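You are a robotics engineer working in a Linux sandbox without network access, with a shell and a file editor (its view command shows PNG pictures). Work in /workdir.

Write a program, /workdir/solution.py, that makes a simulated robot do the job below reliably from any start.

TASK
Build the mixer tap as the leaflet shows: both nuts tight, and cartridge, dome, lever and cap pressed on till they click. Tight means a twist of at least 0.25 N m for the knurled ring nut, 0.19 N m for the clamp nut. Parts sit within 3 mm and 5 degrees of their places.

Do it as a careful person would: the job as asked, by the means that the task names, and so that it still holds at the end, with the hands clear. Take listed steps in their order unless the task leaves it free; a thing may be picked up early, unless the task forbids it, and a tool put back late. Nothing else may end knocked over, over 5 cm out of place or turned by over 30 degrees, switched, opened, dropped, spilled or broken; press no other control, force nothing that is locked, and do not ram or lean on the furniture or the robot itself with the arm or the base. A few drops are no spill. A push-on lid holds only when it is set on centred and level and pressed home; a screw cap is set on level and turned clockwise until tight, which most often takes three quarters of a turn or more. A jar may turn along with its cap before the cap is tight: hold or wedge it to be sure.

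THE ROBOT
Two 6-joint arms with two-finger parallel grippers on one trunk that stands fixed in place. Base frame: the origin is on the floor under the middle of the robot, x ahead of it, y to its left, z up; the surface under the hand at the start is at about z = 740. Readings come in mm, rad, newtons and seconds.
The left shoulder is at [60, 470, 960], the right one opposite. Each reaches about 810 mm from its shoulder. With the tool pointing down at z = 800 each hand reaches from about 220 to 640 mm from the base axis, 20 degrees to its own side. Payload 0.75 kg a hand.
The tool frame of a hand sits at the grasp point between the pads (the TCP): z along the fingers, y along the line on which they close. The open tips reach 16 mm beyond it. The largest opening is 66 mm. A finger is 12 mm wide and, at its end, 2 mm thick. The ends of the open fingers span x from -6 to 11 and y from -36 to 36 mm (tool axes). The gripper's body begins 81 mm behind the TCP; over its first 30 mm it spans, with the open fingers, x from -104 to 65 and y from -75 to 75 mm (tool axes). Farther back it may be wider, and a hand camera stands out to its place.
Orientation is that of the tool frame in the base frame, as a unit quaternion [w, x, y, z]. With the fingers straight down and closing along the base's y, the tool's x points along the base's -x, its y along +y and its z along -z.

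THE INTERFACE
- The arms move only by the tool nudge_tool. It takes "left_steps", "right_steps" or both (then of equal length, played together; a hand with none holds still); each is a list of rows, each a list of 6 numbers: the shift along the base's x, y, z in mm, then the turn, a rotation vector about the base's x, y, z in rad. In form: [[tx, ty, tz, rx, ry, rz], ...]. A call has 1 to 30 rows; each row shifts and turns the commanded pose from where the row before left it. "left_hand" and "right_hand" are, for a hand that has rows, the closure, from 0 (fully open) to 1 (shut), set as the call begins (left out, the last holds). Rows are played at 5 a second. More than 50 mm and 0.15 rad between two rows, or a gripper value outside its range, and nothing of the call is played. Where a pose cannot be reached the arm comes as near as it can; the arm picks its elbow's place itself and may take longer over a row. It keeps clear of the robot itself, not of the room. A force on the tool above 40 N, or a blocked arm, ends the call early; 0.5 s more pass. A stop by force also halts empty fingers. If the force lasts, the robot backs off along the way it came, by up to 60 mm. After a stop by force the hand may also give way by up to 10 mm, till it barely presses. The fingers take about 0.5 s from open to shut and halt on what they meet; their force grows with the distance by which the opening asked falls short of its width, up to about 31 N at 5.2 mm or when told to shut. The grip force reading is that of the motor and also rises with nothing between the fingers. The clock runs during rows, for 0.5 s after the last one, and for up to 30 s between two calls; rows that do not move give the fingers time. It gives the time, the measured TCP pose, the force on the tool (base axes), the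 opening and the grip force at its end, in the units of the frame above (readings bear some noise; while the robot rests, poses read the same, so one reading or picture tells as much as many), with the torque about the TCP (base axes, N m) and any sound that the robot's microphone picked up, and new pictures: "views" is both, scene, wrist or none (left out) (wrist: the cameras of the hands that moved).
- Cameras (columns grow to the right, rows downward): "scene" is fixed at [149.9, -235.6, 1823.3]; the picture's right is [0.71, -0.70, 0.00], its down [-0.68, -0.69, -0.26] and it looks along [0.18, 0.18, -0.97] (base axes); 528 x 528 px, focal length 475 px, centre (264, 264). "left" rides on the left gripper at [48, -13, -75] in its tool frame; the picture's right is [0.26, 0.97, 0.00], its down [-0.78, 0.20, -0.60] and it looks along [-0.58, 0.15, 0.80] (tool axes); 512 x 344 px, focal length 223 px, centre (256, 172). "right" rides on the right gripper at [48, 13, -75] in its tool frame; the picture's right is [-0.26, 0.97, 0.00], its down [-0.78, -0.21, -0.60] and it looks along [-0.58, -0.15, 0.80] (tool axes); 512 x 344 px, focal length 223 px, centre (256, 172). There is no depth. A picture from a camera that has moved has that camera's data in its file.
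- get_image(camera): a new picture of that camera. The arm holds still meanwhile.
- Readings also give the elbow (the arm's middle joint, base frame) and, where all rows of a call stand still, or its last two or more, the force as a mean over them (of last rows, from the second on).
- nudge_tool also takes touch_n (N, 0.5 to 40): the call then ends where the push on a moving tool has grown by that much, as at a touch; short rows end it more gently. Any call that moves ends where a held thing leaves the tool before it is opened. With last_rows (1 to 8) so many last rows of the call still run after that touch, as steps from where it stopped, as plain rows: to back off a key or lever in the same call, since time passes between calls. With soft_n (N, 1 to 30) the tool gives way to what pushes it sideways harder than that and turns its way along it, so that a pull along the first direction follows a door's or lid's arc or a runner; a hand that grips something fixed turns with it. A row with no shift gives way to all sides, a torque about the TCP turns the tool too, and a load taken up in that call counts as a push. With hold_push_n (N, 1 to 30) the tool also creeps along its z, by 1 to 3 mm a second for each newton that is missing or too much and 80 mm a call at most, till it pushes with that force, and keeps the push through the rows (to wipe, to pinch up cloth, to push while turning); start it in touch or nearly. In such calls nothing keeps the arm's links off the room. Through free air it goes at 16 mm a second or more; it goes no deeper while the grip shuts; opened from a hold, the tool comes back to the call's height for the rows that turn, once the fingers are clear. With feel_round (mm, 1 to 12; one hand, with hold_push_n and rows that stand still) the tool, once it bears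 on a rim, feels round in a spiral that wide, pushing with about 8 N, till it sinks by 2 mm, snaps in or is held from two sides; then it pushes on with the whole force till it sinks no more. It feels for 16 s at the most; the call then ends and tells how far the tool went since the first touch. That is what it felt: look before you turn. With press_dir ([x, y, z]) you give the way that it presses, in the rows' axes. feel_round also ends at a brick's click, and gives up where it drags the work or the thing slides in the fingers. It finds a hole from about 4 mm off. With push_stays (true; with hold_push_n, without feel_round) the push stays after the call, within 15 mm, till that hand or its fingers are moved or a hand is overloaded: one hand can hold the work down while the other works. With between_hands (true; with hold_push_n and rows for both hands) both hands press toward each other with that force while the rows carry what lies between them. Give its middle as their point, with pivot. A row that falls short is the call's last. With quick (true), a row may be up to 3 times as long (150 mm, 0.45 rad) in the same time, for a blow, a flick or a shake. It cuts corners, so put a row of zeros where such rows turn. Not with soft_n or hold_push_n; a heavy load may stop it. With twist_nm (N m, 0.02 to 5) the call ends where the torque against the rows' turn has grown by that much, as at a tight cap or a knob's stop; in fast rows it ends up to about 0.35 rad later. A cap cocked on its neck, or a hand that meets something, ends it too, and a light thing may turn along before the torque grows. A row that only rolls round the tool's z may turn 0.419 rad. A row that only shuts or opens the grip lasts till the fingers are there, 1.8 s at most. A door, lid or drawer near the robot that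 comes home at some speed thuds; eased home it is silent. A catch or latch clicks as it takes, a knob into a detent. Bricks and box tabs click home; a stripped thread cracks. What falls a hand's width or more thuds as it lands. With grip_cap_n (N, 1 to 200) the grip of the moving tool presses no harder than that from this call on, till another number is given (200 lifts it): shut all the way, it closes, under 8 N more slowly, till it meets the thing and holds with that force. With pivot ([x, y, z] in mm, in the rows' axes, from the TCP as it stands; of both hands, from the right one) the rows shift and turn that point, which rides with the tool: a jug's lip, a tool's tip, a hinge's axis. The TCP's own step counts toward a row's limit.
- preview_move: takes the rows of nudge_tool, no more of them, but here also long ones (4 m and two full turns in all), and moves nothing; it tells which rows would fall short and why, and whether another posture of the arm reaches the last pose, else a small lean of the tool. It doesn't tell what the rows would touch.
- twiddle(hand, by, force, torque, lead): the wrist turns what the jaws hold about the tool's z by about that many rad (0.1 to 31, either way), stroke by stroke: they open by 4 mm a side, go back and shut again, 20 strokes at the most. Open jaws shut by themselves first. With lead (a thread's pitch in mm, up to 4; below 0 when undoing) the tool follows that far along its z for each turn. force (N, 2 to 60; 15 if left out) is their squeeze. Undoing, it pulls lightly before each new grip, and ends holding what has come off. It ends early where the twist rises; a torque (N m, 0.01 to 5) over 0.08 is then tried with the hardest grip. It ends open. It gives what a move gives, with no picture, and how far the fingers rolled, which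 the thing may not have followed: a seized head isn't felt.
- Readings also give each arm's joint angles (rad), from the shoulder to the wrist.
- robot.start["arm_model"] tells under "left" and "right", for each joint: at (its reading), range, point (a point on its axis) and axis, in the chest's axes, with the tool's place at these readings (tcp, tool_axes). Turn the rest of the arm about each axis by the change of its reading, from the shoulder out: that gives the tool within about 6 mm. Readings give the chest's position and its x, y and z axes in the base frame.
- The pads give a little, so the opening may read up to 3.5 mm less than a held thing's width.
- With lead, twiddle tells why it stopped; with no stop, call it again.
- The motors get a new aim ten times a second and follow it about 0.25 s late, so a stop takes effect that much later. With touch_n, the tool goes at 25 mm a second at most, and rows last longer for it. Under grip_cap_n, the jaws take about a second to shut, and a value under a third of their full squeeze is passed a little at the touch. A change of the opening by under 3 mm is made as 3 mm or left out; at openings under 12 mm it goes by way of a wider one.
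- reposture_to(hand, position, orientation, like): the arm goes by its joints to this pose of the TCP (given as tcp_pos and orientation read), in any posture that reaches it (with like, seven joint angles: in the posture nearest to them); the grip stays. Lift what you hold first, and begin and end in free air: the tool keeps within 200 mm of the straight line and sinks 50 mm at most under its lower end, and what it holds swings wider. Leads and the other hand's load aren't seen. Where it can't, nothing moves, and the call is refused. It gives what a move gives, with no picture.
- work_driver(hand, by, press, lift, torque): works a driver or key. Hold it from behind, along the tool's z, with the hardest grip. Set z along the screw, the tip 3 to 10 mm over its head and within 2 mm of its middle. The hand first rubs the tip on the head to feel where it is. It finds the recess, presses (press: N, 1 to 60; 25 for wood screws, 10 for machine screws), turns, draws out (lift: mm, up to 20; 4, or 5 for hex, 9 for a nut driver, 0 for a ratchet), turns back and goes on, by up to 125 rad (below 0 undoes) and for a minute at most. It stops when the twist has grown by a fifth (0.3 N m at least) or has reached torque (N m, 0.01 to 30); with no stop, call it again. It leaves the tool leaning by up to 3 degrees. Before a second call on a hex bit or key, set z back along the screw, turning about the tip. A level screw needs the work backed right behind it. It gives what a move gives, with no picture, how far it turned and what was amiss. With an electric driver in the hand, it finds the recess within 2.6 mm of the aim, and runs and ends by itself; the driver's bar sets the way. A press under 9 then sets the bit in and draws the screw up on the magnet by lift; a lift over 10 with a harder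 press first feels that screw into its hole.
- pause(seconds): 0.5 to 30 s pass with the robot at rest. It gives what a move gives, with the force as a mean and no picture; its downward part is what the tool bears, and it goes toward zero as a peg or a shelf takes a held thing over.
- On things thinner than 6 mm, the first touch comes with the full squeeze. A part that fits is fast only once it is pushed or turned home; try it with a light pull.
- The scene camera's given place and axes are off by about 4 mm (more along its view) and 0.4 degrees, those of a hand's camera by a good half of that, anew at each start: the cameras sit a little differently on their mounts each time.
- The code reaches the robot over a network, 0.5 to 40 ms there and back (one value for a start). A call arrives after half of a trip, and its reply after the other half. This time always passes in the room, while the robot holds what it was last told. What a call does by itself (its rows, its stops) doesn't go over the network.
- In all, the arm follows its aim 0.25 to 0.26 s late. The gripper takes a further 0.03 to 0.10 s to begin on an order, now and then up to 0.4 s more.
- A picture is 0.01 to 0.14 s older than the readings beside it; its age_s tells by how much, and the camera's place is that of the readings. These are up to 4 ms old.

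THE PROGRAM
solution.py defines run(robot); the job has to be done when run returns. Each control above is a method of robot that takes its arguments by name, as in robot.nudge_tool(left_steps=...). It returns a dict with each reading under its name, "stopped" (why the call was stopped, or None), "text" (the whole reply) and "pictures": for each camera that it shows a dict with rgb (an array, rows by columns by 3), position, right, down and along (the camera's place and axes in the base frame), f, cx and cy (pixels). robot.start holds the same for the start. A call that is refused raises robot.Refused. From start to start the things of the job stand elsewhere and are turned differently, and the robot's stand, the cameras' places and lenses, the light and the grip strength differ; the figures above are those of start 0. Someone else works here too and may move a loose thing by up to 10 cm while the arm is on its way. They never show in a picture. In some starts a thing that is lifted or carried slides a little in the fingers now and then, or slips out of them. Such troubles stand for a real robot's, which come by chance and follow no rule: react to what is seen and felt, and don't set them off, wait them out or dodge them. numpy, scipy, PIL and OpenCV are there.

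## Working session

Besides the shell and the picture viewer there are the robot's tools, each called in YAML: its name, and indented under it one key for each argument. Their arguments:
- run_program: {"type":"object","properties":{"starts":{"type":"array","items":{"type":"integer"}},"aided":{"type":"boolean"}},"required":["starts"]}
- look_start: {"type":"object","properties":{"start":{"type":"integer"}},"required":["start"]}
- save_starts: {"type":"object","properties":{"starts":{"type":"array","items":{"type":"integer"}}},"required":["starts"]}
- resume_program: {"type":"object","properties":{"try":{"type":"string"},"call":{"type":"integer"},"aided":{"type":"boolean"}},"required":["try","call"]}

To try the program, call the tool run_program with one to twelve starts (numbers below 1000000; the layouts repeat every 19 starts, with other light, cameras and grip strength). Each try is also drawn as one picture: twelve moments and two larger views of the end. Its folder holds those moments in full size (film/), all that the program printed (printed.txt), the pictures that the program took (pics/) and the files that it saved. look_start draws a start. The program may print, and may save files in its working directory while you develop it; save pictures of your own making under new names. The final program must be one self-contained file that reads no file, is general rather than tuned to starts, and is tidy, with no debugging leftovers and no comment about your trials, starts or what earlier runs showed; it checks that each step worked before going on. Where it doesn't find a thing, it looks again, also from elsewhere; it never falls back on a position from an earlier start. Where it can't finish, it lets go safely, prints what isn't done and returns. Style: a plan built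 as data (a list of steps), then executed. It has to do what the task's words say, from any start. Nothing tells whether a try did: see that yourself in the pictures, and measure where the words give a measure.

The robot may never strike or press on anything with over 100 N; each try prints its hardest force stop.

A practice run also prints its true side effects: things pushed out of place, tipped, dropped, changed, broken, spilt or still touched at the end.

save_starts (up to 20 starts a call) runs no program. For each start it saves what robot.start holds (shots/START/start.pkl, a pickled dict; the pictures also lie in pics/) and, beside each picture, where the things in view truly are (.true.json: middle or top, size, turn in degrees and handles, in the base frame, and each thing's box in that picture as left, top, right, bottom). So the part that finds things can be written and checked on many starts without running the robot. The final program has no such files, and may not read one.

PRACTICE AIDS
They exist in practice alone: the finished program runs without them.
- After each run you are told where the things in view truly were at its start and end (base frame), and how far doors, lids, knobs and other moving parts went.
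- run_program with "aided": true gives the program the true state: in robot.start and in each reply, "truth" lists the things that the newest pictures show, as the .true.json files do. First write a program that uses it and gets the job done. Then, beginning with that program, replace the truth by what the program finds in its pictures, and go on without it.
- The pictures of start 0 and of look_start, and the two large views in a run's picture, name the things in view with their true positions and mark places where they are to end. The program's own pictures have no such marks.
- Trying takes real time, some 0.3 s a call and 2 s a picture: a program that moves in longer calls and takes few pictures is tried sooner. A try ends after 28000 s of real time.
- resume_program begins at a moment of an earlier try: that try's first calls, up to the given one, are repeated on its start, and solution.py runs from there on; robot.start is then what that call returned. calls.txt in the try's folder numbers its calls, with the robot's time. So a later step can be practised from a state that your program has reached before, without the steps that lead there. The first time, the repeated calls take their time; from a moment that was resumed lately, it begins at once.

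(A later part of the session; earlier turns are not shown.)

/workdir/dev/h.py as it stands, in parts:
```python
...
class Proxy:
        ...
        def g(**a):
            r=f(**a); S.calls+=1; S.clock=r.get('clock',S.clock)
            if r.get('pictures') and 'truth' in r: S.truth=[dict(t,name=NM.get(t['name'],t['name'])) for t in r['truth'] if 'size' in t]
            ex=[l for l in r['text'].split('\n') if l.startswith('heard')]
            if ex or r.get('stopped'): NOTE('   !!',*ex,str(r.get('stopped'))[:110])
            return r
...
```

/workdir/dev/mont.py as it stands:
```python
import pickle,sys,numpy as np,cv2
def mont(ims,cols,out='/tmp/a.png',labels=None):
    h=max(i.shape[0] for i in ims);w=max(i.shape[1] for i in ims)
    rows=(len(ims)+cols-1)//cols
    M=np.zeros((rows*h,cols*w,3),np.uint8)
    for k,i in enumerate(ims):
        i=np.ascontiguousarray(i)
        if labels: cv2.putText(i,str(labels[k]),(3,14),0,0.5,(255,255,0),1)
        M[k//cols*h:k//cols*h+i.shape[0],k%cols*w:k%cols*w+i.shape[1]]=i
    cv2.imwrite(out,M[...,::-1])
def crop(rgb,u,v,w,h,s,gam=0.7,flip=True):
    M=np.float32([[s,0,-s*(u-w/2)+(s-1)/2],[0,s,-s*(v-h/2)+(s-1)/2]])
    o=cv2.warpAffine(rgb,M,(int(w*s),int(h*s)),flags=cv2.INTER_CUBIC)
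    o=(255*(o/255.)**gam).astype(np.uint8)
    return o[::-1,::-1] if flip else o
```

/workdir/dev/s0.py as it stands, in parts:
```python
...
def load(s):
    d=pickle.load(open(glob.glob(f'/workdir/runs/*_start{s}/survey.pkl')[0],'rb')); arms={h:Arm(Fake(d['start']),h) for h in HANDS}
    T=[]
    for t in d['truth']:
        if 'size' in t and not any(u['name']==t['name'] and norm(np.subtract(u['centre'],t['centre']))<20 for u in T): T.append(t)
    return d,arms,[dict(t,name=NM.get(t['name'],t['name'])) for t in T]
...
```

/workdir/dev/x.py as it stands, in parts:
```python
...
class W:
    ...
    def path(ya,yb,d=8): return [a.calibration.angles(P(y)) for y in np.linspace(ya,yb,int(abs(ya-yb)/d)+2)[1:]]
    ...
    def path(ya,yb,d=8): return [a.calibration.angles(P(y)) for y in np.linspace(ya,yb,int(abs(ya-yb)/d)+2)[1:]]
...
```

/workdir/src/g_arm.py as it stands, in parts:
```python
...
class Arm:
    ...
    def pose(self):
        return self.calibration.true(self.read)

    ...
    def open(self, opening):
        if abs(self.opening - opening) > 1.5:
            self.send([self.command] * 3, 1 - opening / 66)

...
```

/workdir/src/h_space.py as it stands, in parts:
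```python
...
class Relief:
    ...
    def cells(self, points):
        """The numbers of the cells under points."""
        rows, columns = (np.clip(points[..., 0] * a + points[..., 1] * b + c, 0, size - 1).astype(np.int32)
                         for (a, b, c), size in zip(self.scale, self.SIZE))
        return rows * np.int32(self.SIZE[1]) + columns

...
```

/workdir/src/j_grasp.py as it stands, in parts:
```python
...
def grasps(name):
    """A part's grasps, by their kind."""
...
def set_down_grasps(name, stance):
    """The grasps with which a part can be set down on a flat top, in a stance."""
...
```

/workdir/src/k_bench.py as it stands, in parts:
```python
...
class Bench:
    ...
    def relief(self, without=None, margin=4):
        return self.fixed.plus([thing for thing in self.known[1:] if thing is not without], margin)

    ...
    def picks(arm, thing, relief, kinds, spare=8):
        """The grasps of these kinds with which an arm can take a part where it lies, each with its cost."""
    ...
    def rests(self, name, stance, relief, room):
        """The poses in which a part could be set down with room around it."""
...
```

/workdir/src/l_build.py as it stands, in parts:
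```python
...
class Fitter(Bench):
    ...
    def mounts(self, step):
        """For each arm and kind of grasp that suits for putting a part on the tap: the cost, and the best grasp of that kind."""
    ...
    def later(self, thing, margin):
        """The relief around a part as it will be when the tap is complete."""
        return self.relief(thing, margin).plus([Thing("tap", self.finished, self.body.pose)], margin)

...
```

```bash
cd /workdir; cat dev/h.py dev/n.py dev/callno.py dev/ed.py dev/rf.py dev/ih.py dev/src.py dev/tr.py; cat solution.py
```

```text
"""dev harness: loads src, logs NOTEs to log.txt, pickles the fitter at each step"""
import sys,pickle,os,time,traceback,glob; sys.path.insert(0,'/workdir/dev')
import src; src.load(globals(),'z'); OPTIONS=[]
from mont import *
np.set_printoptions(precision=1,suppress=True,linewidth=200)
NM={'tap body':'body','swivel spout':'spout','knurled ring nut':'ring nut','tap cartridge':'cartridge','dome cover':'dome','mixer lever':'lever','lever cap':'cap'}
class S: clock=0; n=0; truth=[]; calls=0; f=None; fitter=None
class Proxy:
    def __init__(s,r): s.r=r; s.start=r.start; s.Refused=r.Refused
    def __getattr__(s,k):
        f=getattr(s.r,k)
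        def g(**a):
            r=f(**a); S.calls+=1; S.clock=r.get('clock',S.clock)
            if r.get('pictures') and 'truth' in r: S.truth=[dict(t,name=NM.get(t['name'],t['name'])) for t in r['truth'] if 'size' in t]
            ex=[l for l in r['text'].split('\n') if l.startswith('heard')]
            if ex or r.get('stopped'): NOTE('   !!',*ex,str(r.get('stopped'))[:110])
            return r
        return g
def drawpic(p,things,s=2,box=None):
    im=np.ascontiguousarray(cv2.resize((255*(p.rgb/255.)**.7).astype(np.uint8),None,fx=s,fy=s,interpolation=cv2.INTER_CUBIC))
    for t in things:
        for u in p.expect(t,things)[1]: cv2.circle(im,tuple(np.round((u+.5)*s-.5).astype(int)),0,(0,255,0),-1)
    if box is not None:
        u=np.round(p.project(np.array(box[0],float))*s).astype(int); w,h=box[1]*s//2,box[2]*s//2
        im=np.pad(im,((h,h),(w,w),(0,0))); u=np.clip(u,0,[512*s,344*s]); im=im[u[1]:u[1]+2*h,u[0]:u[0]+2*w]
    return im[::-1,::-1]
def where(f,a):
    q=f.body.pose.inv@a.pose@a.load.pose; return np.r_[q.p,np.degrees(np.cross(Z,q.z))[:2]]
def fmt(v):
    if isinstance(v,(float,np.floating)): return '%.2f'%v
    if isinstance(v,np.ndarray): return '['+' '.join('%.1f'%x for x in v.ravel())+']'
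    if isinstance(v,(list,tuple)): return '('+' '.join(map(fmt,v))+')'
    return str(v)
def bbc(t):
    P=t.pose(t.shape.surface(4)); return (P.min(0)+P.max(0))/2
def tru(t):
    c=[u for u in S.truth if u['name']==t.name]
    if not c: return ''
    u=min(c,key=lambda u:norm(u['centre']-t.centre)); return 'T%s t%d y%d'%(fmt(np.array(u['centre'])),u['tilt'],u['yaw'])
def dump(f,name):
    r=f.robot; f.robot=None
    for a in f.arms: a.robot=None; a.reply={k:v for k,v in a.reply.items() if k!='pictures'}
    pickle.dump(f,open(name,'wb')); f.robot=r
    for a in f.arms: a.robot=r
def NOTE(*args,pic=None,mark=None,survey=None):
    if S.f is None: S.f=open('log.txt','a'); os.makedirs('notes',exist_ok=True)
    tail=''
    if pic:
        S.n+=1; p,th=pic; tail='#%d %s'%(S.n,tru(th[0]))
        cv2.imwrite('notes/%03d.jpg'%S.n,np.ascontiguousarray(drawpic(p,th,2)[...,::-1]),[cv2.IMWRITE_JPEG_QUALITY,92])
        pickle.dump((p.rgb,{k:v for k,v in p.__dict__.items() if k not in('rgb','image','free')},np.packbits(p.free),[(t.name,t.pose) for t in th],S.truth),open('notes/%03d.pkl'%S.n,'wb'))
    if mark:
        f,k=mark; dump(f,'m%d.pkl'%k); tail='(%d) cpu %d calls %d'%(k,time.process_time(),S.calls)
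        if getattr(S,'stop',None)==k: S.f.write('%.1f STOP (%d)\n'%(S.clock,k)); S.f.flush(); raise Stop
    if survey:
        f,pics,haze=survey; S.n+=1
        im=np.clip(np.stack([haze.shares[PALE,3]+haze.shares[SCARLET,3]+haze.shares[YELLOW,4],haze.shares[PALE,3]+haze.shares[YELLOW,4]+haze.shares[BLACK,4],haze.shares[PALE,3]+haze.shares[AZURE,5]],-1)*200+(1-f.table[...,None])*[0,0,55]+(f.fixed.heights[...,None]>f.bare.heights[...,None]+5)*[0,50,0],0,255).astype(np.uint8)
        for t in f.loose: im.reshape(-1,3)[haze.ground.cells(t.pose(t.shape.wires[::3,:3]))]=(255,0,255)
        cv2.imwrite('notes/%03d.jpg'%S.n,cv2.resize(im[::-1,::-1,::-1],None,fx=2,fy=2))
        pickle.dump([(p.rgb,{k:v for k,v in p.__dict__.items() if k not in('rgb','image','free')},np.packbits(p.free)) for p in pics],open('notes/%03d.pkl'%S.n,'wb'))
        sh={id(o[2]):o[0] for o in OPTIONS}
        tail='#%d '%S.n+'; '.join('%s %s t%d %.2f'%(t.name,fmt(t.centre),angle(t.pose.z,Z),sh.get(id(t),0)) for t in f.loose if args[0]=='found' or t.name==args[1]); OPTIONS.clear()
    S.f.write('%.1f '%S.clock+' '.join(map(fmt,args))+' '+tail+'\n'); S.f.flush()
class Stop(Exception): pass
def loadpic(rgb,d,free):
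    p=Picture.__new__(Picture); p.__dict__.update(d); p.rgb=rgb; p.image=cv2.GaussianBlur(rgb.astype(np.float32),(0,0),.7); p.free=np.unpackbits(free)[:rgb.size//3].reshape(rgb.shape[:2]); return p
def guarded(fn):
    try: fn()
    except Stop: print('stopped as asked')
    except Exception: tb=traceback.format_exc(); print(tb[-700:]); NOTE('CRASH',tb)
    print('clock %d cpu %d calls %d'%(S.clock,time.process_time(),S.calls))
def fresh(robot,stop=None):
    S.stop=stop; guarded(lambda:run(Proxy(robot)))
def revive(robot,run_,k):
    f=pickle.load(open('/workdir/runs/%s/m%d.pkl'%(run_,k),'rb')); f.robot=r=Proxy(robot)
    f.fittings=[s for s in PLAN[k:] if s.entry]
    for t in f.loose: t.shape=SHAPES[t.name]
    for a in f.arms: a.robot=r; a.note(robot.start)
    return f
def resume(robot,run_,k,stop=None):
    S.stop=stop; guarded(lambda:carry_out(revive(robot,run_,k),PLAN[k:]))
"""n.py run n n n [crop]: montage of note pictures -> /tmp/a.png"""
import sys,glob,pickle,cv2,numpy as np; sys.path.insert(0,'/workdir/dev')
from mont import mont
ims,lab=[],[]; run=None; sc=.5; crop=None
for a in sys.argv[1:]:
    if a.startswith('s='): sc=float(a[2:]); continue
    if a.startswith('c='): crop=list(map(int,a[2:].split(','))); continue
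    if '_' in a: run=glob.glob('/workdir/runs/'+a.replace('_','_start'))[0]; continue
    im=cv2.imread('%s/notes/%03d.jpg'%(run,int(a)))[...,::-1]
    if crop: im=im[crop[1]:crop[3],crop[0]:crop[2]]
    ims.append(cv2.resize(im,None,fx=sc,fy=sc,interpolation=cv2.INTER_AREA)); lab.append(run.split('start')[1]+'#'+a)
mont(ims,min(len(ims),max(1,1540//max(i.shape[1] for i in ims))),labels=lab)
import sys,re
run,k=sys.argv[1:3]
c=[float(l.split()[0]) for l in open(f'/workdir/runs/{run}/log.txt') if re.search(r'(STEP|STOP).*\(%s\)'%k,l)][0]
print([l.strip() for l in open(f'/workdir/runs/{run}/calls.txt') if abs(float(l.split()[1])-c)<.06])
import glob
def sub(f,a,b,n=1):
    f=glob.glob('/workdir/src/%s_*.py'%f)[0]; s=open(f).read(); assert s.count(a)>=1,(f,a); assert n!=1 or s.count(a)==1,('many',f,a); open(f,'w').write(s.replace(a,b))
def between(f,a,b,new):
    """replaces from the start of a up to (not including) b"""
    f=glob.glob('/workdir/src/%s_*.py'%f)[0]; s=open(f).read(); i=s.index(a); j=s.index(b,i+1) if b else len(s); open(f,'w').write(s[:i]+new+s[j:])
"""rf.py run note name x y : guesses for one part from saved pictures"""
import sys; sys.path.insert(0,'/workdir/dev')
from h import *
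def setup(run,note,m=1):
    run=glob.glob('/workdir/runs/'+run.replace('_','_start'))[0]
    pics=[loadpic(*d) for d in pickle.load(open('%s/notes/%03d.pkl'%(run,int(note)),'rb'))]
    f=pickle.load(open(run+'/m%d.pkl'%m,'rb'))
    for t in f.loose: t.shape=SHAPES[t.name]
    return f,pics,Haze(pics,f.ground)
if __name__=='__main__':
    f,pics,haze=setup(*sys.argv[1:3]); name=sys.argv[3]; free=f.table*(haze.ground.heights<800)
    others=[t for t in f.loose if t.name!=name and (t.name in COLOURS or t.name in POINTED)]
    haze.shares[:BARE]*=free; taken=Relief(haze.ground.board).plus([f.body]+others,6).heights>TABLE_Z
    sh=SHAPES[name]
    for pose in guesses(name,haze,free*~taken):
        t=Thing(name,sh,pose); c=t.centre; tl=angle(pose.z,Z); w=sh.wires[skyline(sh,pose.R,COLOURS.get(name,PALE))]
        r=haze.rate(COLOURS.get(name,PALE),sh,w,[pose])[0]
        s=examine(t,best_views(t,pics,5),haze.ground,f.known[:2]); print(c,'t%d'%tl,'%.2f'%r,'->',t.centre,'t%d'%angle(t.pose.z,Z),'%.2f %d'%s)
import sys; sys.path.insert(0,'/workdir/dev')
from h import *
def note(run,n):
    run=glob.glob('/workdir/runs/'+run.replace('_','_start'))[0]; d=pickle.load(open('%s/notes/%03d.pkl'%(run,int(n)),'rb'))
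    return loadpic(*d[:3]),[Thing(n,SHAPES[n],p) for n,p in d[3]],d[4]
if __name__=='__main__':
    p,(t,),T=note(*sys.argv[1:3]); old=t.pose; t0=time.time(); s=fit_in_hand(t,p,t.name=='base seal',[]); print(s,time.time()-t0,t.pose.p,angle(t.pose.z,Z),np.degrees(turn_of(t.pose.R@old.R.T))@p.tool.R)
import glob
def load(g,upto='z'):
    for f in sorted(glob.glob('/workdir/src/[a-z]_*.py')):
        if f.split('/')[-1][0]<=upto: exec(compile(open(f).read(),f,'exec'),g)
import json,sys,glob,numpy as np,pickle
def load(s):
    T={}
    for c in ['scene','left','right']:
        for t in json.load(open(f'/workdir/shots/{s}/pics/000_{c}.true.json'))['things']:
            T[(t['name'],tuple(t.get('centre',t.get('top',[0]))))]=t
    return list(T.values())
if __name__=='__main__':
    A={}
    for s in range(19):
        T=load(s)
        b=[t for t in T if t['name']=='tap body'][0]
        for t in T:
            A.setdefault(t['name'],[]).append((s,t,b))
    for n,L in A.items():
        print(n,len(L),L[0][1].get('size'), set(k for _,t,_ in L for k in t)-{'name','centre','size','yaw','tilt','foot_top_z','box'})
        if n in('tap body',):
            print('  ',' '.join('%d:(%d,%d,%d y%d)'%(s,*t['centre'],t['yaw']) for s,t,b in L))
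        elif n in ('base ring','base seal','slide ring','swivel spout','limiter ring','knurled ring nut','tap cartridge','clamp nut','dome cover','mixer lever','lever cap','leaflet','tap parts board','fudge box'):
            print('  ',' '.join('%d:(%d,%d,%d y%d t%d)'%(s,t['centre'][0]-b['centre'][0],t['centre'][1]-b['centre'][1],t['centre'][2],t['yaw'],t['tilt']) for s,t,b in L))
import sys; sys.path.insert(0,'/workdir/dev')
import h
def run(robot): h.fresh(robot)
```

```bash
cd /workdir; grep -n "STEP\|TROUBLE" runs/033_start34/log.txt; awk '/tighten the ring nut/,/press in the cartridge/' runs/033_start34/log.txt | cut -c1-220 | tail -45
```

```text
1:0.0 STEP find the parts (0) cpu 0 calls 0
5:90.5 STEP stand the cartridge up, so that it cannot roll (1) cpu 32 calls 48
20:184.2 STEP fit the base seal (2) cpu 34 calls 83
29:232.6 STEP fit the base ring (3) cpu 35 calls 112
54:299.4 STEP fit the lower slide ring (4) cpu 37 calls 150
72:344.9 STEP make room for the spout (5) cpu 39 calls 176
80:379.3 STEP fit the spout (6) cpu 40 calls 196
107:473.2 STEP fit the upper slide ring (7) cpu 42 calls 251
119:514.7 STEP start the ring nut (8) cpu 43 calls 277
130:549.5 STEP tighten the ring nut (9) cpu 44 calls 295
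163:723.4 STEP press in the cartridge (10) cpu 47 calls 378
178:761.0 STEP start the clamp nut (11) cpu 48 calls 399
191:802.5 STEP tighten the clamp nut (12) cpu 49 calls 420
219:965.3 TROUBLE the tap is not where it was 
235:1005.8 TROUBLE the tap is not where it was 
241:1030.6 STEP fit the limiter ring (13) cpu 53 calls 542
248:1064.1 TROUBLE the limiter ring does not go on 
259:1104.3 TROUBLE the limiter ring does not go on 
270:1141.4 TROUBLE the limiter ring does not go on 
281:1176.8 TROUBLE the limiter ring does not go on 
549.5 STEP tighten the ring nut (9) cpu 44 calls 295
552.7 body 0.68 [-0.3 0.3 0.0] -0.05 #41 T[491.0 1.0 820.0] t0 y-90
565.5 turn 36 108 of 108 slant 29.98 twist 0.02 (-0.18 -0.11 0.16) [-14.3 11.2 0.4] [0.3 0.3 -0.1] None 
568.5 body 0.64 [0.5 0.5 -0.0] -0.36 #42 T[491.0 1.0 820.0] t0 y-90
580.6 turn 144 108 of 108 slant 30.16 twist -0.05 (0.07 -0.17 0.13) [-13.8 10.4 0.1] [-0.1 -0.1 0.2] None 
583.5 body 0.63 [-0.3 -0.1 0.0] -0.32 #43 T[491.0 1.0 820.0] t0 y-90
595.6 turn 252 108 of 108 slant 30.15 twist -0.01 (-0.01 -0.24 0.13) [-14.2 10.1 0.5] [0.0 -0.5 0.6] None 
598.5 body 0.64 [0.2 -0.3 0.0] -0.31 #44 T[491.0 1.0 820.0] t0 y-90
609.4 turn 360 108 of 108 slant 30.23 twist 0.00 (-0.09 -0.09 0.15) [-12.4 9.7 -0.1] [-0.3 -0.6 -0.5] None 
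612.4 body 0.64 [-0.0 -0.1 -0.0] -0.24 #45 T[491.0 1.0 820.0] t0 y-90
624.0 turn 468 108 of 108 slant 30.15 twist -0.02 (-0.05 -0.21 0.11) [-12.3 8.6 -0.3] [-0.0 -0.3 -0.6] None 
627.0 body 0.64 [0.0 0.2 -0.0] -0.26 #46 T[491.0 1.0 820.0] t0 y-90
639.8 turn 576 108 of 108 slant 30.30 twist 0.01 (0.02 -0.15 0.14) [-13.7 10.4 0.6] [-0.1 -0.6 -0.8] None 
642.7 body 0.62 [0.0 -0.2 -0.0] -0.10 #47 T[491.0 1.0 820.0] t0 y-90
654.0 turn 684 108 of 108 slant 30.13 twist 0.01 (-0.01 -0.16 0.15) [-13.4 10.1 -0.3] [0.1 -0.2 -0.7] None 
656.9 body 0.64 [-0.0 0.2 -0.0] -0.21 #48 T[491.0 1.0 820.0] t0 y-90
668.2 turn 792 108 of 108 slant 30.05 twist 0.04 (-0.12 -0.25 0.13) [-15.1 10.7 -0.2] [0.1 -0.7 -0.1] None 
671.2 body 0.67 [-0.1 -0.1 -0.0] -0.21 #49 T[491.0 1.0 820.0] t0 y-90
682.2 turn 900 108 of 108 slant 30.07 twist -0.02 (-0.08 -0.33 0.13) [-14.6 11.0 0.6] [0.3 -0.5 -0.7] None 
685.2 body 0.66 [0.2 -0.4 0.0] -0.27 #50 T[491.0 1.0 820.0] t0 y-90
696.2    !! stopped in row 14 (left hand): the torque grew by the amount asked; the commanded pose is now the measured one 
696.2 turn 1008 78 of 108 slant 29.89 twist -0.02 (0.06 0.26 -0.33) [8.0 -6.0 4.1] [0.7 -1.0 -0.3] stopped in row 14 (left hand): the torque grew by the amount asked; the commanded pose is now the measured one 
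697.5 turn 1008 84 of 108 slant 30.46 twist 0.32 (-0.05 -0.37 0.49) [-9.1 6.2 0.0] [0.3 -0.7 -0.1] None 
698.9 turn 1008 90 of 108 slant 30.28 twist 0.38 (-0.03 -0.26 0.48) [-9.5 6.3 1.7] [0.1 -0.1 -0.1] None 
700.2 turn 1008 96 of 108 slant 30.02 twist 0.23 (0.04 -0.29 0.32) [-13.7 10.6 1.6] [0.1 1.0 -0.4] None 
701.5 turn 1008 102 of 108 slant 30.15 twist 0.38 (-0.16 -0.25 0.55) [-13.9 9.4 0.0] [0.1 0.3 -0.4] None 
702.4 turn 1008 108 of 108 slant 30.03 twist 0.47 (0.04 -0.16 0.65) [-13.8 9.8 0.0] [0.4 1.3 -0.3] None 
705.3 body 0.64 [-0.1 0.2 0.0] -0.20 #51 T[491.0 1.0 820.0] t0 y-90
715.2    !! stopped in row 2 (left hand): the torque grew by the amount asked; the commanded pose is now the measured one 
715.2 turn 1116 0 of 108 slant 29.73 twist -0.02 (-0.29 -0.06 -0.44) [-7.2 12.6 -1.9] [0.4 0.2 0.9] stopped in row 2 (left hand): the torque grew by the amount asked; the commanded pose is now the measured one 
716.5 turn 1116 6 of 108 slant 30.53 twist 0.40 (0.20 -0.07 0.33) [9.1 -14.0 -0.4] [0.8 -0.1 0.4] None 
717.8 turn 1116 12 of 108 slant 30.57 twist 0.42 (0.38 0.02 0.35) [9.3 -15.6 0.0] [-0.4 0.1 -0.2] None 
719.2 turn 1116 18 of 108 slant 30.25 twist 0.66 (0.42 0.01 0.68) [8.4 -13.8 0.4] [-0.7 0.1 -0.3] None 
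723.4 STEP press in the cartridge (10) cpu 47 calls 378
```

```bash
cd /workdir; sed -n 191,241p runs/033_start34/log.txt | cut -c1-150; echo; sed -n 80,130p runs/033_start34/log.txt | cut -c1-170
```

```text
802.5 STEP tighten the clamp nut (12) cpu 49 calls 420
805.9 body 0.25 [2.7 -1.1 0.0] -2.19 #59 T[491.0 1.0 820.0] t0 y-90
824.4 turn 48 108 of 108 slant 35.16 twist 0.03 (-0.05 -0.06 0.15) [-13.0 8.1 0.3] [-1.5 -1.4 0.9] None 
827.4 body 0.28 [-1.0 0.6 -0.0] -0.47 #60 T[491.0 1.0 820.0] t0 y-90
839.1 turn 156 108 of 108 slant 34.99 twist 0.08 (0.18 0.08 0.18) [-12.3 8.0 -0.6] [0.0 0.6 0.5] None 
842.1 body 0.27 [0.1 -0.1 -0.0] -0.38 #61 T[491.0 0.0 820.0] t0 y-90
853.0 turn 264 108 of 108 slant 34.98 twist 0.08 (-0.05 -0.01 0.20) [-11.3 8.0 -0.1] [-0.4 -0.4 0.5] None 
856.0 body 0.25 [-0.2 0.2 0.0] -0.39 #62 T[491.0 0.0 820.0] t0 y-90
870.2 turn 372 108 of 108 slant 34.98 twist 0.05 (-0.09 -0.05 0.15) [-11.6 7.2 0.3] [-0.2 -0.4 1.4] None 
873.2 body 0.29 [0.1 0.1 -0.0] -0.40 #63 T[491.0 0.0 820.0] t0 y-90
884.5 turn 480 108 of 108 slant 34.82 twist 0.10 (-0.09 -0.01 0.15) [-11.3 8.6 -0.4] [-0.0 -0.2 0.6] None 
887.5 body 0.28 [-0.0 0.0 0.0] -0.39 #64 T[491.0 0.0 820.0] t0 y-90
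899.2 turn 588 108 of 108 slant 34.90 twist 0.07 (0.18 0.10 0.13) [-6.6 4.0 0.3] [-0.3 -0.1 -0.4] None 
902.2 body 0.27 [0.0 -0.2 -0.0] -0.40 #65 T[491.0 1.0 820.0] t0 y-90
914.3 turn 696 108 of 108 slant 34.98 twist 0.07 (-0.05 -0.03 0.17) [-13.2 9.8 -0.4] [0.0 0.3 1.0] None 
917.2 body 0.29 [-0.1 0.2 -0.0] -0.26 #66 T[491.0 1.0 820.0] t0 y-90
929.0 turn 804 108 of 108 slant 35.18 twist 0.02 (-0.17 -0.06 0.16) [-13.6 8.9 0.0] [-0.3 -1.7 -0.1] None 
932.0 body 0.27 [0.2 -0.3 -0.0] -0.47 #67 T[491.0 0.0 820.0] t0 y-90
942.9 turn 912 108 of 108 slant 34.77 twist 0.09 (-0.11 -0.02 0.13) [-13.1 9.3 0.1] [-0.2 -0.6 0.9] None 
945.9 body 0.28 [-0.0 0.0 0.0] -0.30 #68 T[491.0 0.0 820.0] t0 y-90
956.2    !! stopped in row 14 (left hand): the torque grew by the amount asked; the commanded pose is now the measured one 
956.2 turn 1020 78 of 108 slant 35.21 twist -0.02 (0.10 0.35 -0.20) [6.0 -5.2 4.8] [0.3 -0.8 0.6] stopped in row 14 (left hand): the torque grew by th
957.5 turn 1020 84 of 108 slant 35.65 twist 0.31 (-0.08 -0.31 0.73) [-8.6 5.5 1.1] [0.7 -1.8 0.4] None 
958.8 turn 1020 90 of 108 slant 35.74 twist 0.19 (-0.03 -0.33 0.53) [-6.2 2.7 -0.4] [0.2 -3.5 -0.0] None 
960.1 turn 1020 96 of 108 slant 35.48 twist 0.17 (-0.07 -0.33 0.51) [-8.0 5.3 0.2] [-0.2 -2.6 -0.2] None 
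961.5 turn 1020 102 of 108 slant 35.30 twist 0.36 (0.19 -0.13 0.71) [-7.8 4.3 2.5] [0.1 -0.8 0.2] None 
962.4 turn 1020 108 of 108 slant 35.56 twist 0.24 (0.01 -0.28 0.69) [-11.9 8.2 0.1] [-0.4 -1.7 0.2] None 
965.3 body 0.24 [0.1 -0.5 0.0] -0.55 #69 T[491.0 0.0 820.0] t0 y-90
965.3 TROUBLE the tap is not where it was 
975.5 body 0.63 [0.2 -0.5 0.0] 0.14 #70 T[491.0 0.0 820.0] t0 y-90
987.5    !! stopped in row 3 (left hand): the torque grew by the amount asked; the commanded pose is now the measured one 
987.5 turn 1128 6 of 108 slant 34.90 twist -0.02 (-0.34 0.08 -0.36) [-4.9 10.3 -0.1] [-2.8 0.5 -0.8] stopped in row 3 (left hand): the torque grew by 
988.9 turn 1128 12 of 108 slant 34.59 twist 0.45 (0.49 0.01 0.85) [4.4 -11.0 0.2] [-2.1 0.3 -0.9] None 
990.2 turn 1128 18 of 108 slant 35.04 twist 0.45 (0.26 0.09 0.57) [8.1 -13.6 -0.8] [0.3 0.4 -1.0] None 
991.5 turn 1128 24 of 108 slant 35.47 twist 0.30 (0.39 -0.02 0.47) [13.4 -17.7 0.3] [2.9 -0.4 -0.9] None 
992.8 turn 1128 30 of 108 slant 35.64 twist 0.44 (0.18 -0.09 0.52) [12.9 -15.7 0.1] [3.3 -0.7 -1.2] None 
996.1    !! stopped in row 10 (left hand): the torque grew by the amount asked; the commanded pose is now the measured one 
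996.1 turn 1128 78 of 108 slant 35.14 twist -0.02 (-0.02 0.22 -0.35) [9.5 -6.8 2.5] [0.1 -5.4 -2.5] stopped in row 10 (left hand): the torque grew by 
997.4 turn 1128 84 of 108 slant 35.35 twist 0.29 (0.06 -0.51 0.56) [-9.0 4.6 -0.2] [-3.8 -1.3 -2.0] None 
998.8 turn 1128 90 of 108 slant 35.58 twist 0.23 (-0.10 -0.21 0.39) [-6.3 2.4 0.3] [-4.6 -3.9 -1.8] None 
1000.1 turn 1128 96 of 108 slant 35.55 twist 0.32 (-0.06 -0.37 0.61) [-6.8 0.1 0.4] [-5.7 -5.8 -1.6] None 
1001.4 turn 1128 102 of 108 slant 35.37 twist 0.36 (-0.12 -0.22 0.55) [-8.4 1.7 -0.5] [-8.0 -7.5 -1.7] None 
1002.8 turn 1128 108 of 108 slant 35.40 twist 0.14 (-0.25 -0.29 0.31) [-9.5 1.3 -0.1] [-10.2 -10.1 -1.2] None 
1005.8 body 0.06 [-0.3 0.5 0.0] 2.32 #71 T[484.0 4.0 820.0] t0 y-95
1005.8 TROUBLE the tap is not where it was 
1014.2 body 0.60 [-6.6 3.8 0.0] 0.26 #72 T[484.0 4.0 820.0] t0 y-95
1023.6    !! stopped in row 3 (left hand): the torque grew by the amount asked; the commanded pose is now the measured one 
1023.6 turn 1236 12 of 108 slant 30.33 twist -0.02 (-0.26 -0.09 -0.23) [-4.1 8.9 -4.9] [3.9 0.4 0.8] stopped in row 3 (left hand): the torque grew by 
1024.9 turn 1236 18 of 108 slant 30.67 twist 0.51 (0.29 -0.07 0.73) [12.4 -16.5 -3.2] [2.6 -0.3 0.6] None 
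1026.2 turn 1236 24 of 108 slant 30.69 twist 0.59 (0.20 -0.02 0.71) [13.7 -19.2 -2.1] [1.7 -1.7 0.4] None 
1030.6 STEP fit the limiter ring (13) cpu 53 calls 542

379.3 STEP fit the spout (6) cpu 40 calls 196
379.3 pick right spout (0 0 255) [522.3 -178.6 789.1] tilt 1.00 slant 1.00 
388.0 see spout 0.65 [-0.1 -0.2 -0.0] [-0.5 0.5 0.2] #27 T[528.0 -200.0 787.0] t0 y0
395.9 at [-0.8 -0.2 -1.4] [2.6 2.3 -0.5] 
399.3 set down spout [607.3 -366.1 743.3] tilt 6.88 slant 6.88 
409.9 load spout 54.70 0.71 [0.6 0.2 -0.0] [0.2 0.6 1.6] #28 T[616.0 -274.0 787.0] t7 y178
412.8 down [0.4 0.4 0.3] [-10.1 -2.5 2.9] 
417.7 see spout 0.67 [1.0 1.2 -0.0] [-0.0 0.0 0.5] #29 T[615.0 -272.0 762.0] t8 y-179
417.7 pick right spout (0 25 75) [609.1 -301.0 769.0] tilt 6.88 slant 26.79 
426.4 see spout 0.59 [1.4 -0.6 0.0] [-0.0 0.0 1.1] #30 T[615.0 -272.0 762.0] t8 y-179
430.6 at [0.3 0.7 0.6] [-7.7 -2.0 3.1] 
440.6 load spout 54.90 0.30 [-1.9 0.2 -1.8] [0.9 -4.7 2.4] #31 T[405.0 6.0 930.0] t7 y-92
440.6 body 0.64 [-0.0 -0.4 -0.0] -0.40 #32 T[491.0 1.0 820.0] t0 y-90
447.6 over right 24.72 [-1.3 -1.3 133.7 -0.2 -0.3] 
449.1 lower 122.72 [0.3 1.2 129.8 0.5 -0.3] [-2.6 -1.6 3.2] 
450.6 wiggle 9 [-1.9 -4.4 117.7 -1.3 0.8] [-6.3 -6.6 -2.2] 
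452.1 lower 106.66 [0.2 0.5 109.7 0.2 -0.1] [8.3 8.2 -3.7] 
453.6 lower 98.66 [-0.7 -0.2 99.0 -0.1 0.0] [-11.5 -11.0 -3.9] 
455.2 lower 88.03 [-0.0 0.5 92.1 -0.1 -0.3] [0.3 0.2 1.9] 
456.7 lower 81.14 [0.1 0.9 81.3 0.1 -0.3] [-1.6 -1.5 -1.0] 
458.2 lower 70.25 [0.3 1.2 74.3 0.1 -0.1] [0.4 0.5 1.7] 
459.7 lower 63.25 [0.1 1.1 67.4 -0.0 -0.1] [0.2 0.2 1.5] 
461.2 lower 56.44 [0.2 1.2 61.1 0.2 -0.2] [-0.2 0.2 2.1] 
462.8 lower 50.06 [0.3 1.3 54.4 0.2 -0.2] [0.7 0.8 1.0] 
464.3 lower 43.36 [0.4 1.1 46.0 0.0 -0.2] [2.3 1.5 1.0] 
465.8 lower 36 [0.3 1.4 39.2 0.1 -0.0] [-1.0 -1.0 1.6] 
473.2 seated? spout 0.34 [0.5 0.1 38.1] #33 T[405.0 5.0 823.0] t1 y-93
473.2 STEP fit the upper slide ring (7) cpu 42 calls 251
473.2 pick left slide ring (0 20 0) [509.6 206.6 766.6] tilt 0.01 slant 20.01 
483.1 see slide ring 0.92 [-0.2 -0.0 -0.0] [0.0 -0.0 0.0] #34 T[516.0 211.0 766.0] t0 y-90
488.2 at [0.7 0.4 -0.5] [-1.4 2.0 2.0] 
496.9 load slide ring 53.90 0.48 [-0.6 -0.4 0.9] [0.1 -0.5 -0.4] #35 T[490.0 1.0 905.0] t0 y-135
496.9 body 0.76 [0.2 0.2 0.0] -0.03 #36 T[491.0 1.0 820.0] t0 y-90
504.0 over left 19.00 [0.4 -1.3 134.3 -0.2 0.5] 
505.5 lower 123.33 [1.5 1.2 121.7 0.1 0.1] [13.8 -16.0 -0.5] 
507.0 lower 110.74 [0.4 0.3 108.4 0.1 -0.3] [0.9 -1.5 2.9] 
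508.5 lower 97.44 [0.6 -0.0 96.7 0.1 -0.2] [1.9 -2.0 4.1] 
509.6 lower 92 [1.7 -1.0 94.2 -0.4 -0.4] [4.7 -6.0 9.3] 
514.7 seated? slide ring 0.46 [0.2 -0.0 94.5] #37 T[492.0 1.0 854.0] t1 y-135
514.7 STEP start the ring nut (8) cpu 43 calls 277
514.7 pick left ring nut (0 20 0) [359.8 284.8 762.0] tilt 0.03 slant 19.98 
521.9 see ring nut 0.84 [-0.1 -0.3 0.0] [0.0 -0.0 -0.0] #38 T[366.0 289.0 762.0] t0 y-92
527.0 at [0.2 -0.1 -0.7] [-3.5 3.0 3.9] 
537.5 load ring nut 54.80 0.44 [-0.7 -0.1 0.6] [-0.0 -1.9 0.1] #39 T[489.0 1.0 908.0] t0 y-138
537.5 body 0.65 [-0.1 0.1 0.0] -0.12 #40 T[491.0 1.0 820.0] t0 y-90
539.0 over left 18.21 [0.3 -0.6 135.0 -0.3 0.0] 
540.5 lower 123.99 [0.4 1.6 120.1 0.2 0.1] [-10.3 11.9 -1.2] 
542.0 lower 109.09 [1.2 0.3 111.0 -0.1 -0.2] [-5.3 6.8 2.8] 
543.4 lower 103.50 [1.1 -0.6 105.0 0.1 -0.0] [1.2 -1.6 7.5] 
545.3 started 36 [0.4 -0.8 104.8 -0.2 -0.1] [-13.2 13.0 1.1] 
549.5 STEP tighten the ring nut (9) cpu 44 calls 295
```

```bash
cd /workdir; export OMP_NUM_THREADS=1 OPENBLAS_NUM_THREADS=1; cut -c1-420 runs/033_start32/log.txt | sed -n '4p'; cut -c1-170 runs/033_start32/log.txt | awk '/fit the base ring/,0' | head -12; echo; cut -c1-520 runs/033_start31/log.txt | sed -n '4p'; python3 dev/rf.py 033_31 1 "base ring"; echo; python3 dev/rf.py 033_31 1 "ring nut"
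```

```text
87.0 found #1 slide ring [521.9 151.3 766.6] t0 0.85; slide ring [421.7 151.8 766.7] t0 0.81; limiter ring [464.5 -393.1 760.1] t0 0.79; clamp nut [503.3 259.3 768.9] t0 0.70; cartridge [368.3 9.7 773.2] t90 0.64; base seal [421.4 66.4 765.4] t0 0.57; cap [378.8 -86.5 762.0] t0 0.74; lever [374.2 -379.7 768.1] t0 0.62; spout [533.2 -234.2 788.4] t0 0.47; base ring [521.1 66.3 761.4] t0 0.78; ring nut [398.5 261.6 761
185.4 STEP fit the base ring (3) cpu 32 calls 87
185.4 pick left base ring (0 35 0) [521.1 66.3 761.4] tilt 0.01 slant 34.99 
197.0 see base ring 0.71 [-0.6 0.9 0.0] [-0.0 0.0 0.0] #10 T[516.0 76.0 762.0] t0 y-90
205.0 at [0.0 -0.6 -0.5] [-8.1 4.4 2.4] 
208.4 set down base ring [510.8 57.0 785.5] tilt 90.00 slant 55.00 
218.0 load base ring 57.00 0.26 [0.3 -0.3 1.7] [-0.0 -0.2 0.3] #11 T[508.0 72.0 810.0] t90 y-15
221.2 down [3.6 0.1 1.2] [-1.2 1.4 0.5] 
226.9 see base ring 0.17 [-2.9 -1.2 -0.0] [-0.0 0.0 -0.6] #12 T[508.0 72.0 786.0] t90 y-15
246.4 searched base ring False () #13 
330.4 searched base ring True () #14 
330.4 TROUBLE the base ring is not in sight 
428.4 searched base ring True () #15 

88.3 found #1 slide ring [465.2 109.9 766.6] t0 0.86; slide ring [365.0 109.6 766.7] t0 0.83; limiter ring [323.0 -159.0 760.3] t0 0.76; cartridge [313.4 -92.4 773.2] t86 0.71; clamp nut [497.5 183.2 768.9] t0 0.64; base seal [365.6 24.4 765.4] t0 0.62; cap [413.0 -370.4 762.1] t0 0.75; lever [349.6 -306.6 768.2] t0 0.57; spout [480.7 -275.1 788.7] t0 0.47; base ring [379.7 221.6 761.4] t0 0.71; dome [412.3 -290.5 772.8] t0 0.61; ring nut [466.0 24.5 762.1] t0 0.46
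[379.5 220.6 761.5] t0 0.82 -> [379.7 221.6 761.4] t0 0.71 256
[464.6  25.  761.5] t0 0.76 -> [465.5  25.  761.4] t0 0.70 267
[464.1 109.  768.5] t0 0.38 -> [464.2 109.6 768.3] t0 0.28 294
[364.1 108.5 768.5] t0 0.38 -> [364.1 109.1 768.4] t0 0.27 290
[364.6  24.5 768.5] t0 0.22 -> [362.6  24.5 768.5] t0 0.13 291
[211.3 255.7 769.4] t90 0.58 -> [203.  256.  769.4] t90 0.14 54
[211.4 243.7 769.4] t90 0.55 -> [203.3 242.6 769.4] t90 0.15 50
[379.5 224.6 762.5] t179 0.70 -> [379.4 224.8 762.6] t179 0.46 116
[468.6  25.  762.5] t179 0.45 -> [469.6  25.5 762.6] t179 0.33 126

[379.5 220.6 762. ] t0 0.84 -> [379.7 221.2 762. ] t0 0.61 250
[464.6  25.  762. ] t0 0.66 -> [466.   24.5 762.1] t0 0.46 261
[460.1 109.  769. ] t0 0.27 -> [456.3 107.5 769. ] t0 0.23 280
[364.1 108.5 769. ] t0 0.27 -> [359.8 108.9 768.9] t0 0.20 288
[ 410.3 -291.3  762. ] t0 0.25 -> [ 412.2 -290.9  762. ] t0 0.18 263
[ 586.3 -290.3  767.8] t90 0.73 -> [ 592.9 -289.5  767.8] t90 0.07 99
[ 582.1 -250.4  767.8] t90 0.71 -> [ 589.9 -249.4  767.9] t90 0.09 78
```

```bash
cd /workdir; export OMP_NUM_THREADS=1 OPENBLAS_NUM_THREADS=1; cat > dev/k8.py <<'E'
import sys; sys.path.insert(0,'/workdir/dev')
from h import *
f=pickle.load(open('/workdir/runs/033_start32/m3.pkl','rb')); f.fittings=[s for s in PLAN[3:] if s.entry]
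for t in f.loose: t.shape=SHAPES[t.name]
step=PLAN[3]; t=[t for t in f.loose if t.name==step.part][0]
m=f.mounts(step); print(f.body.pose.p,[(a.hand,k,round(c[0])) for (a,k),c in m.items()])
standing={g.kind for g in set_down_grasps(t.name,'upright')}; print(sorted(k[1] for k in standing))
for mg in (4,1):
    around=f.relief(t,mg)
    print(mg,sorted({(a.hand,g.kind[1]) for a in f.arms for c,_,g in f.picks(a,t,around,grasps(t.name))}))
rel=f.later(t,7)
for room in (20,8): print(room,len(list(f.rests(t.name,'upright',rel,room))))
print([(x.name,x.centre) for x in f.loose])
E
python3 dev/k8.py
```

```text
[495.7 -59.3 756. ] [('right', (0, -15, 0), 19), ('right', (0, -10, 0), 15), ('right', (0, 10, 0), 10), ('right', (0, 15, 0), 15), ('right', (0, 20, 0), 20)]
[-45, -40, -35, -30, -25, -20, -15, -10, -5, 0, 5, 10, 15, 20, 25, 30, 35, 40, 45, 50, 55]
4 [('left', -45), ('left', -40), ('left', -35), ('left', -30), ('left', -25), ('left', -20), ('left', -15), ('left', -10), ('left', 10), ('left', 15), ('left', 20), ('left', 25), ('left', 30), ('left', 35), ('left', 40), ('left', 45), ('left', 50), ('left', 55)]
1 [('left', -45), ('left', -40), ('left', -35), ('left', -30), ('left', -25), ('left', -20), ('left', -15), ('left', -10), ('left', 10), ('left', 15), ('left', 20), ('left', 25), ('left', 30), ('left', 35), ('left', 40), ('left', 45), ('left', 50), ('left', 55)]
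20 121
8 330
[('slide ring', array([521.9, 151.3, 766.6])), ('slide ring', array([421.7, 151.8, 766.7])), ('limiter ring', array([ 464.5, -393.1,  760.1])), ('clamp nut', array([503.3, 259.3, 768.9])), ('cartridge', array([322.6,  51.1, 764. ])), ('cap', array([378.8, -86.5, 762. ])), ('lever', array([ 374.2, -379.7,  768.1])), ('spout', array([ 533.2, -234.2,  788.4])), ('base ring', array([521.1,  66.3, 761.4])), ('ring nut', array([398.5, 261.6, 761.9])), ('dome', array([ 464.7, -248.8,  772.9]))]
```

```bash
cd /workdir; export OMP_NUM_THREADS=1 OPENBLAS_NUM_THREADS=1; cat >> dev/k8.py <<'E'
im=np.repeat(np.clip((rel.heights[...,None]-735)*4,0,255),3,-1).astype(np.uint8)
for room,c in ((8,(255,0,0)),(20,(0,255,0))):
    for r in f.rests(t.name,'upright',rel,room): im.reshape(-1,3)[rel.cells(r.p)]=c
im[f.table==0,2]|=128
a=cv2.resize(im[::-1,::-1],None,fx=2,fy=2,interpolation=cv2.INTER_NEAREST)
b=cv2.imread('/workdir/runs/033_start32/pics/'+sorted(x for x in os.listdir('/workdir/runs/033_start32/pics') if x.endswith('scene.png'))[-1])[...,::-1]
mont([a,b],2)
E
python3 dev/k8.py >/dev/null
```

```text
(no output)
```

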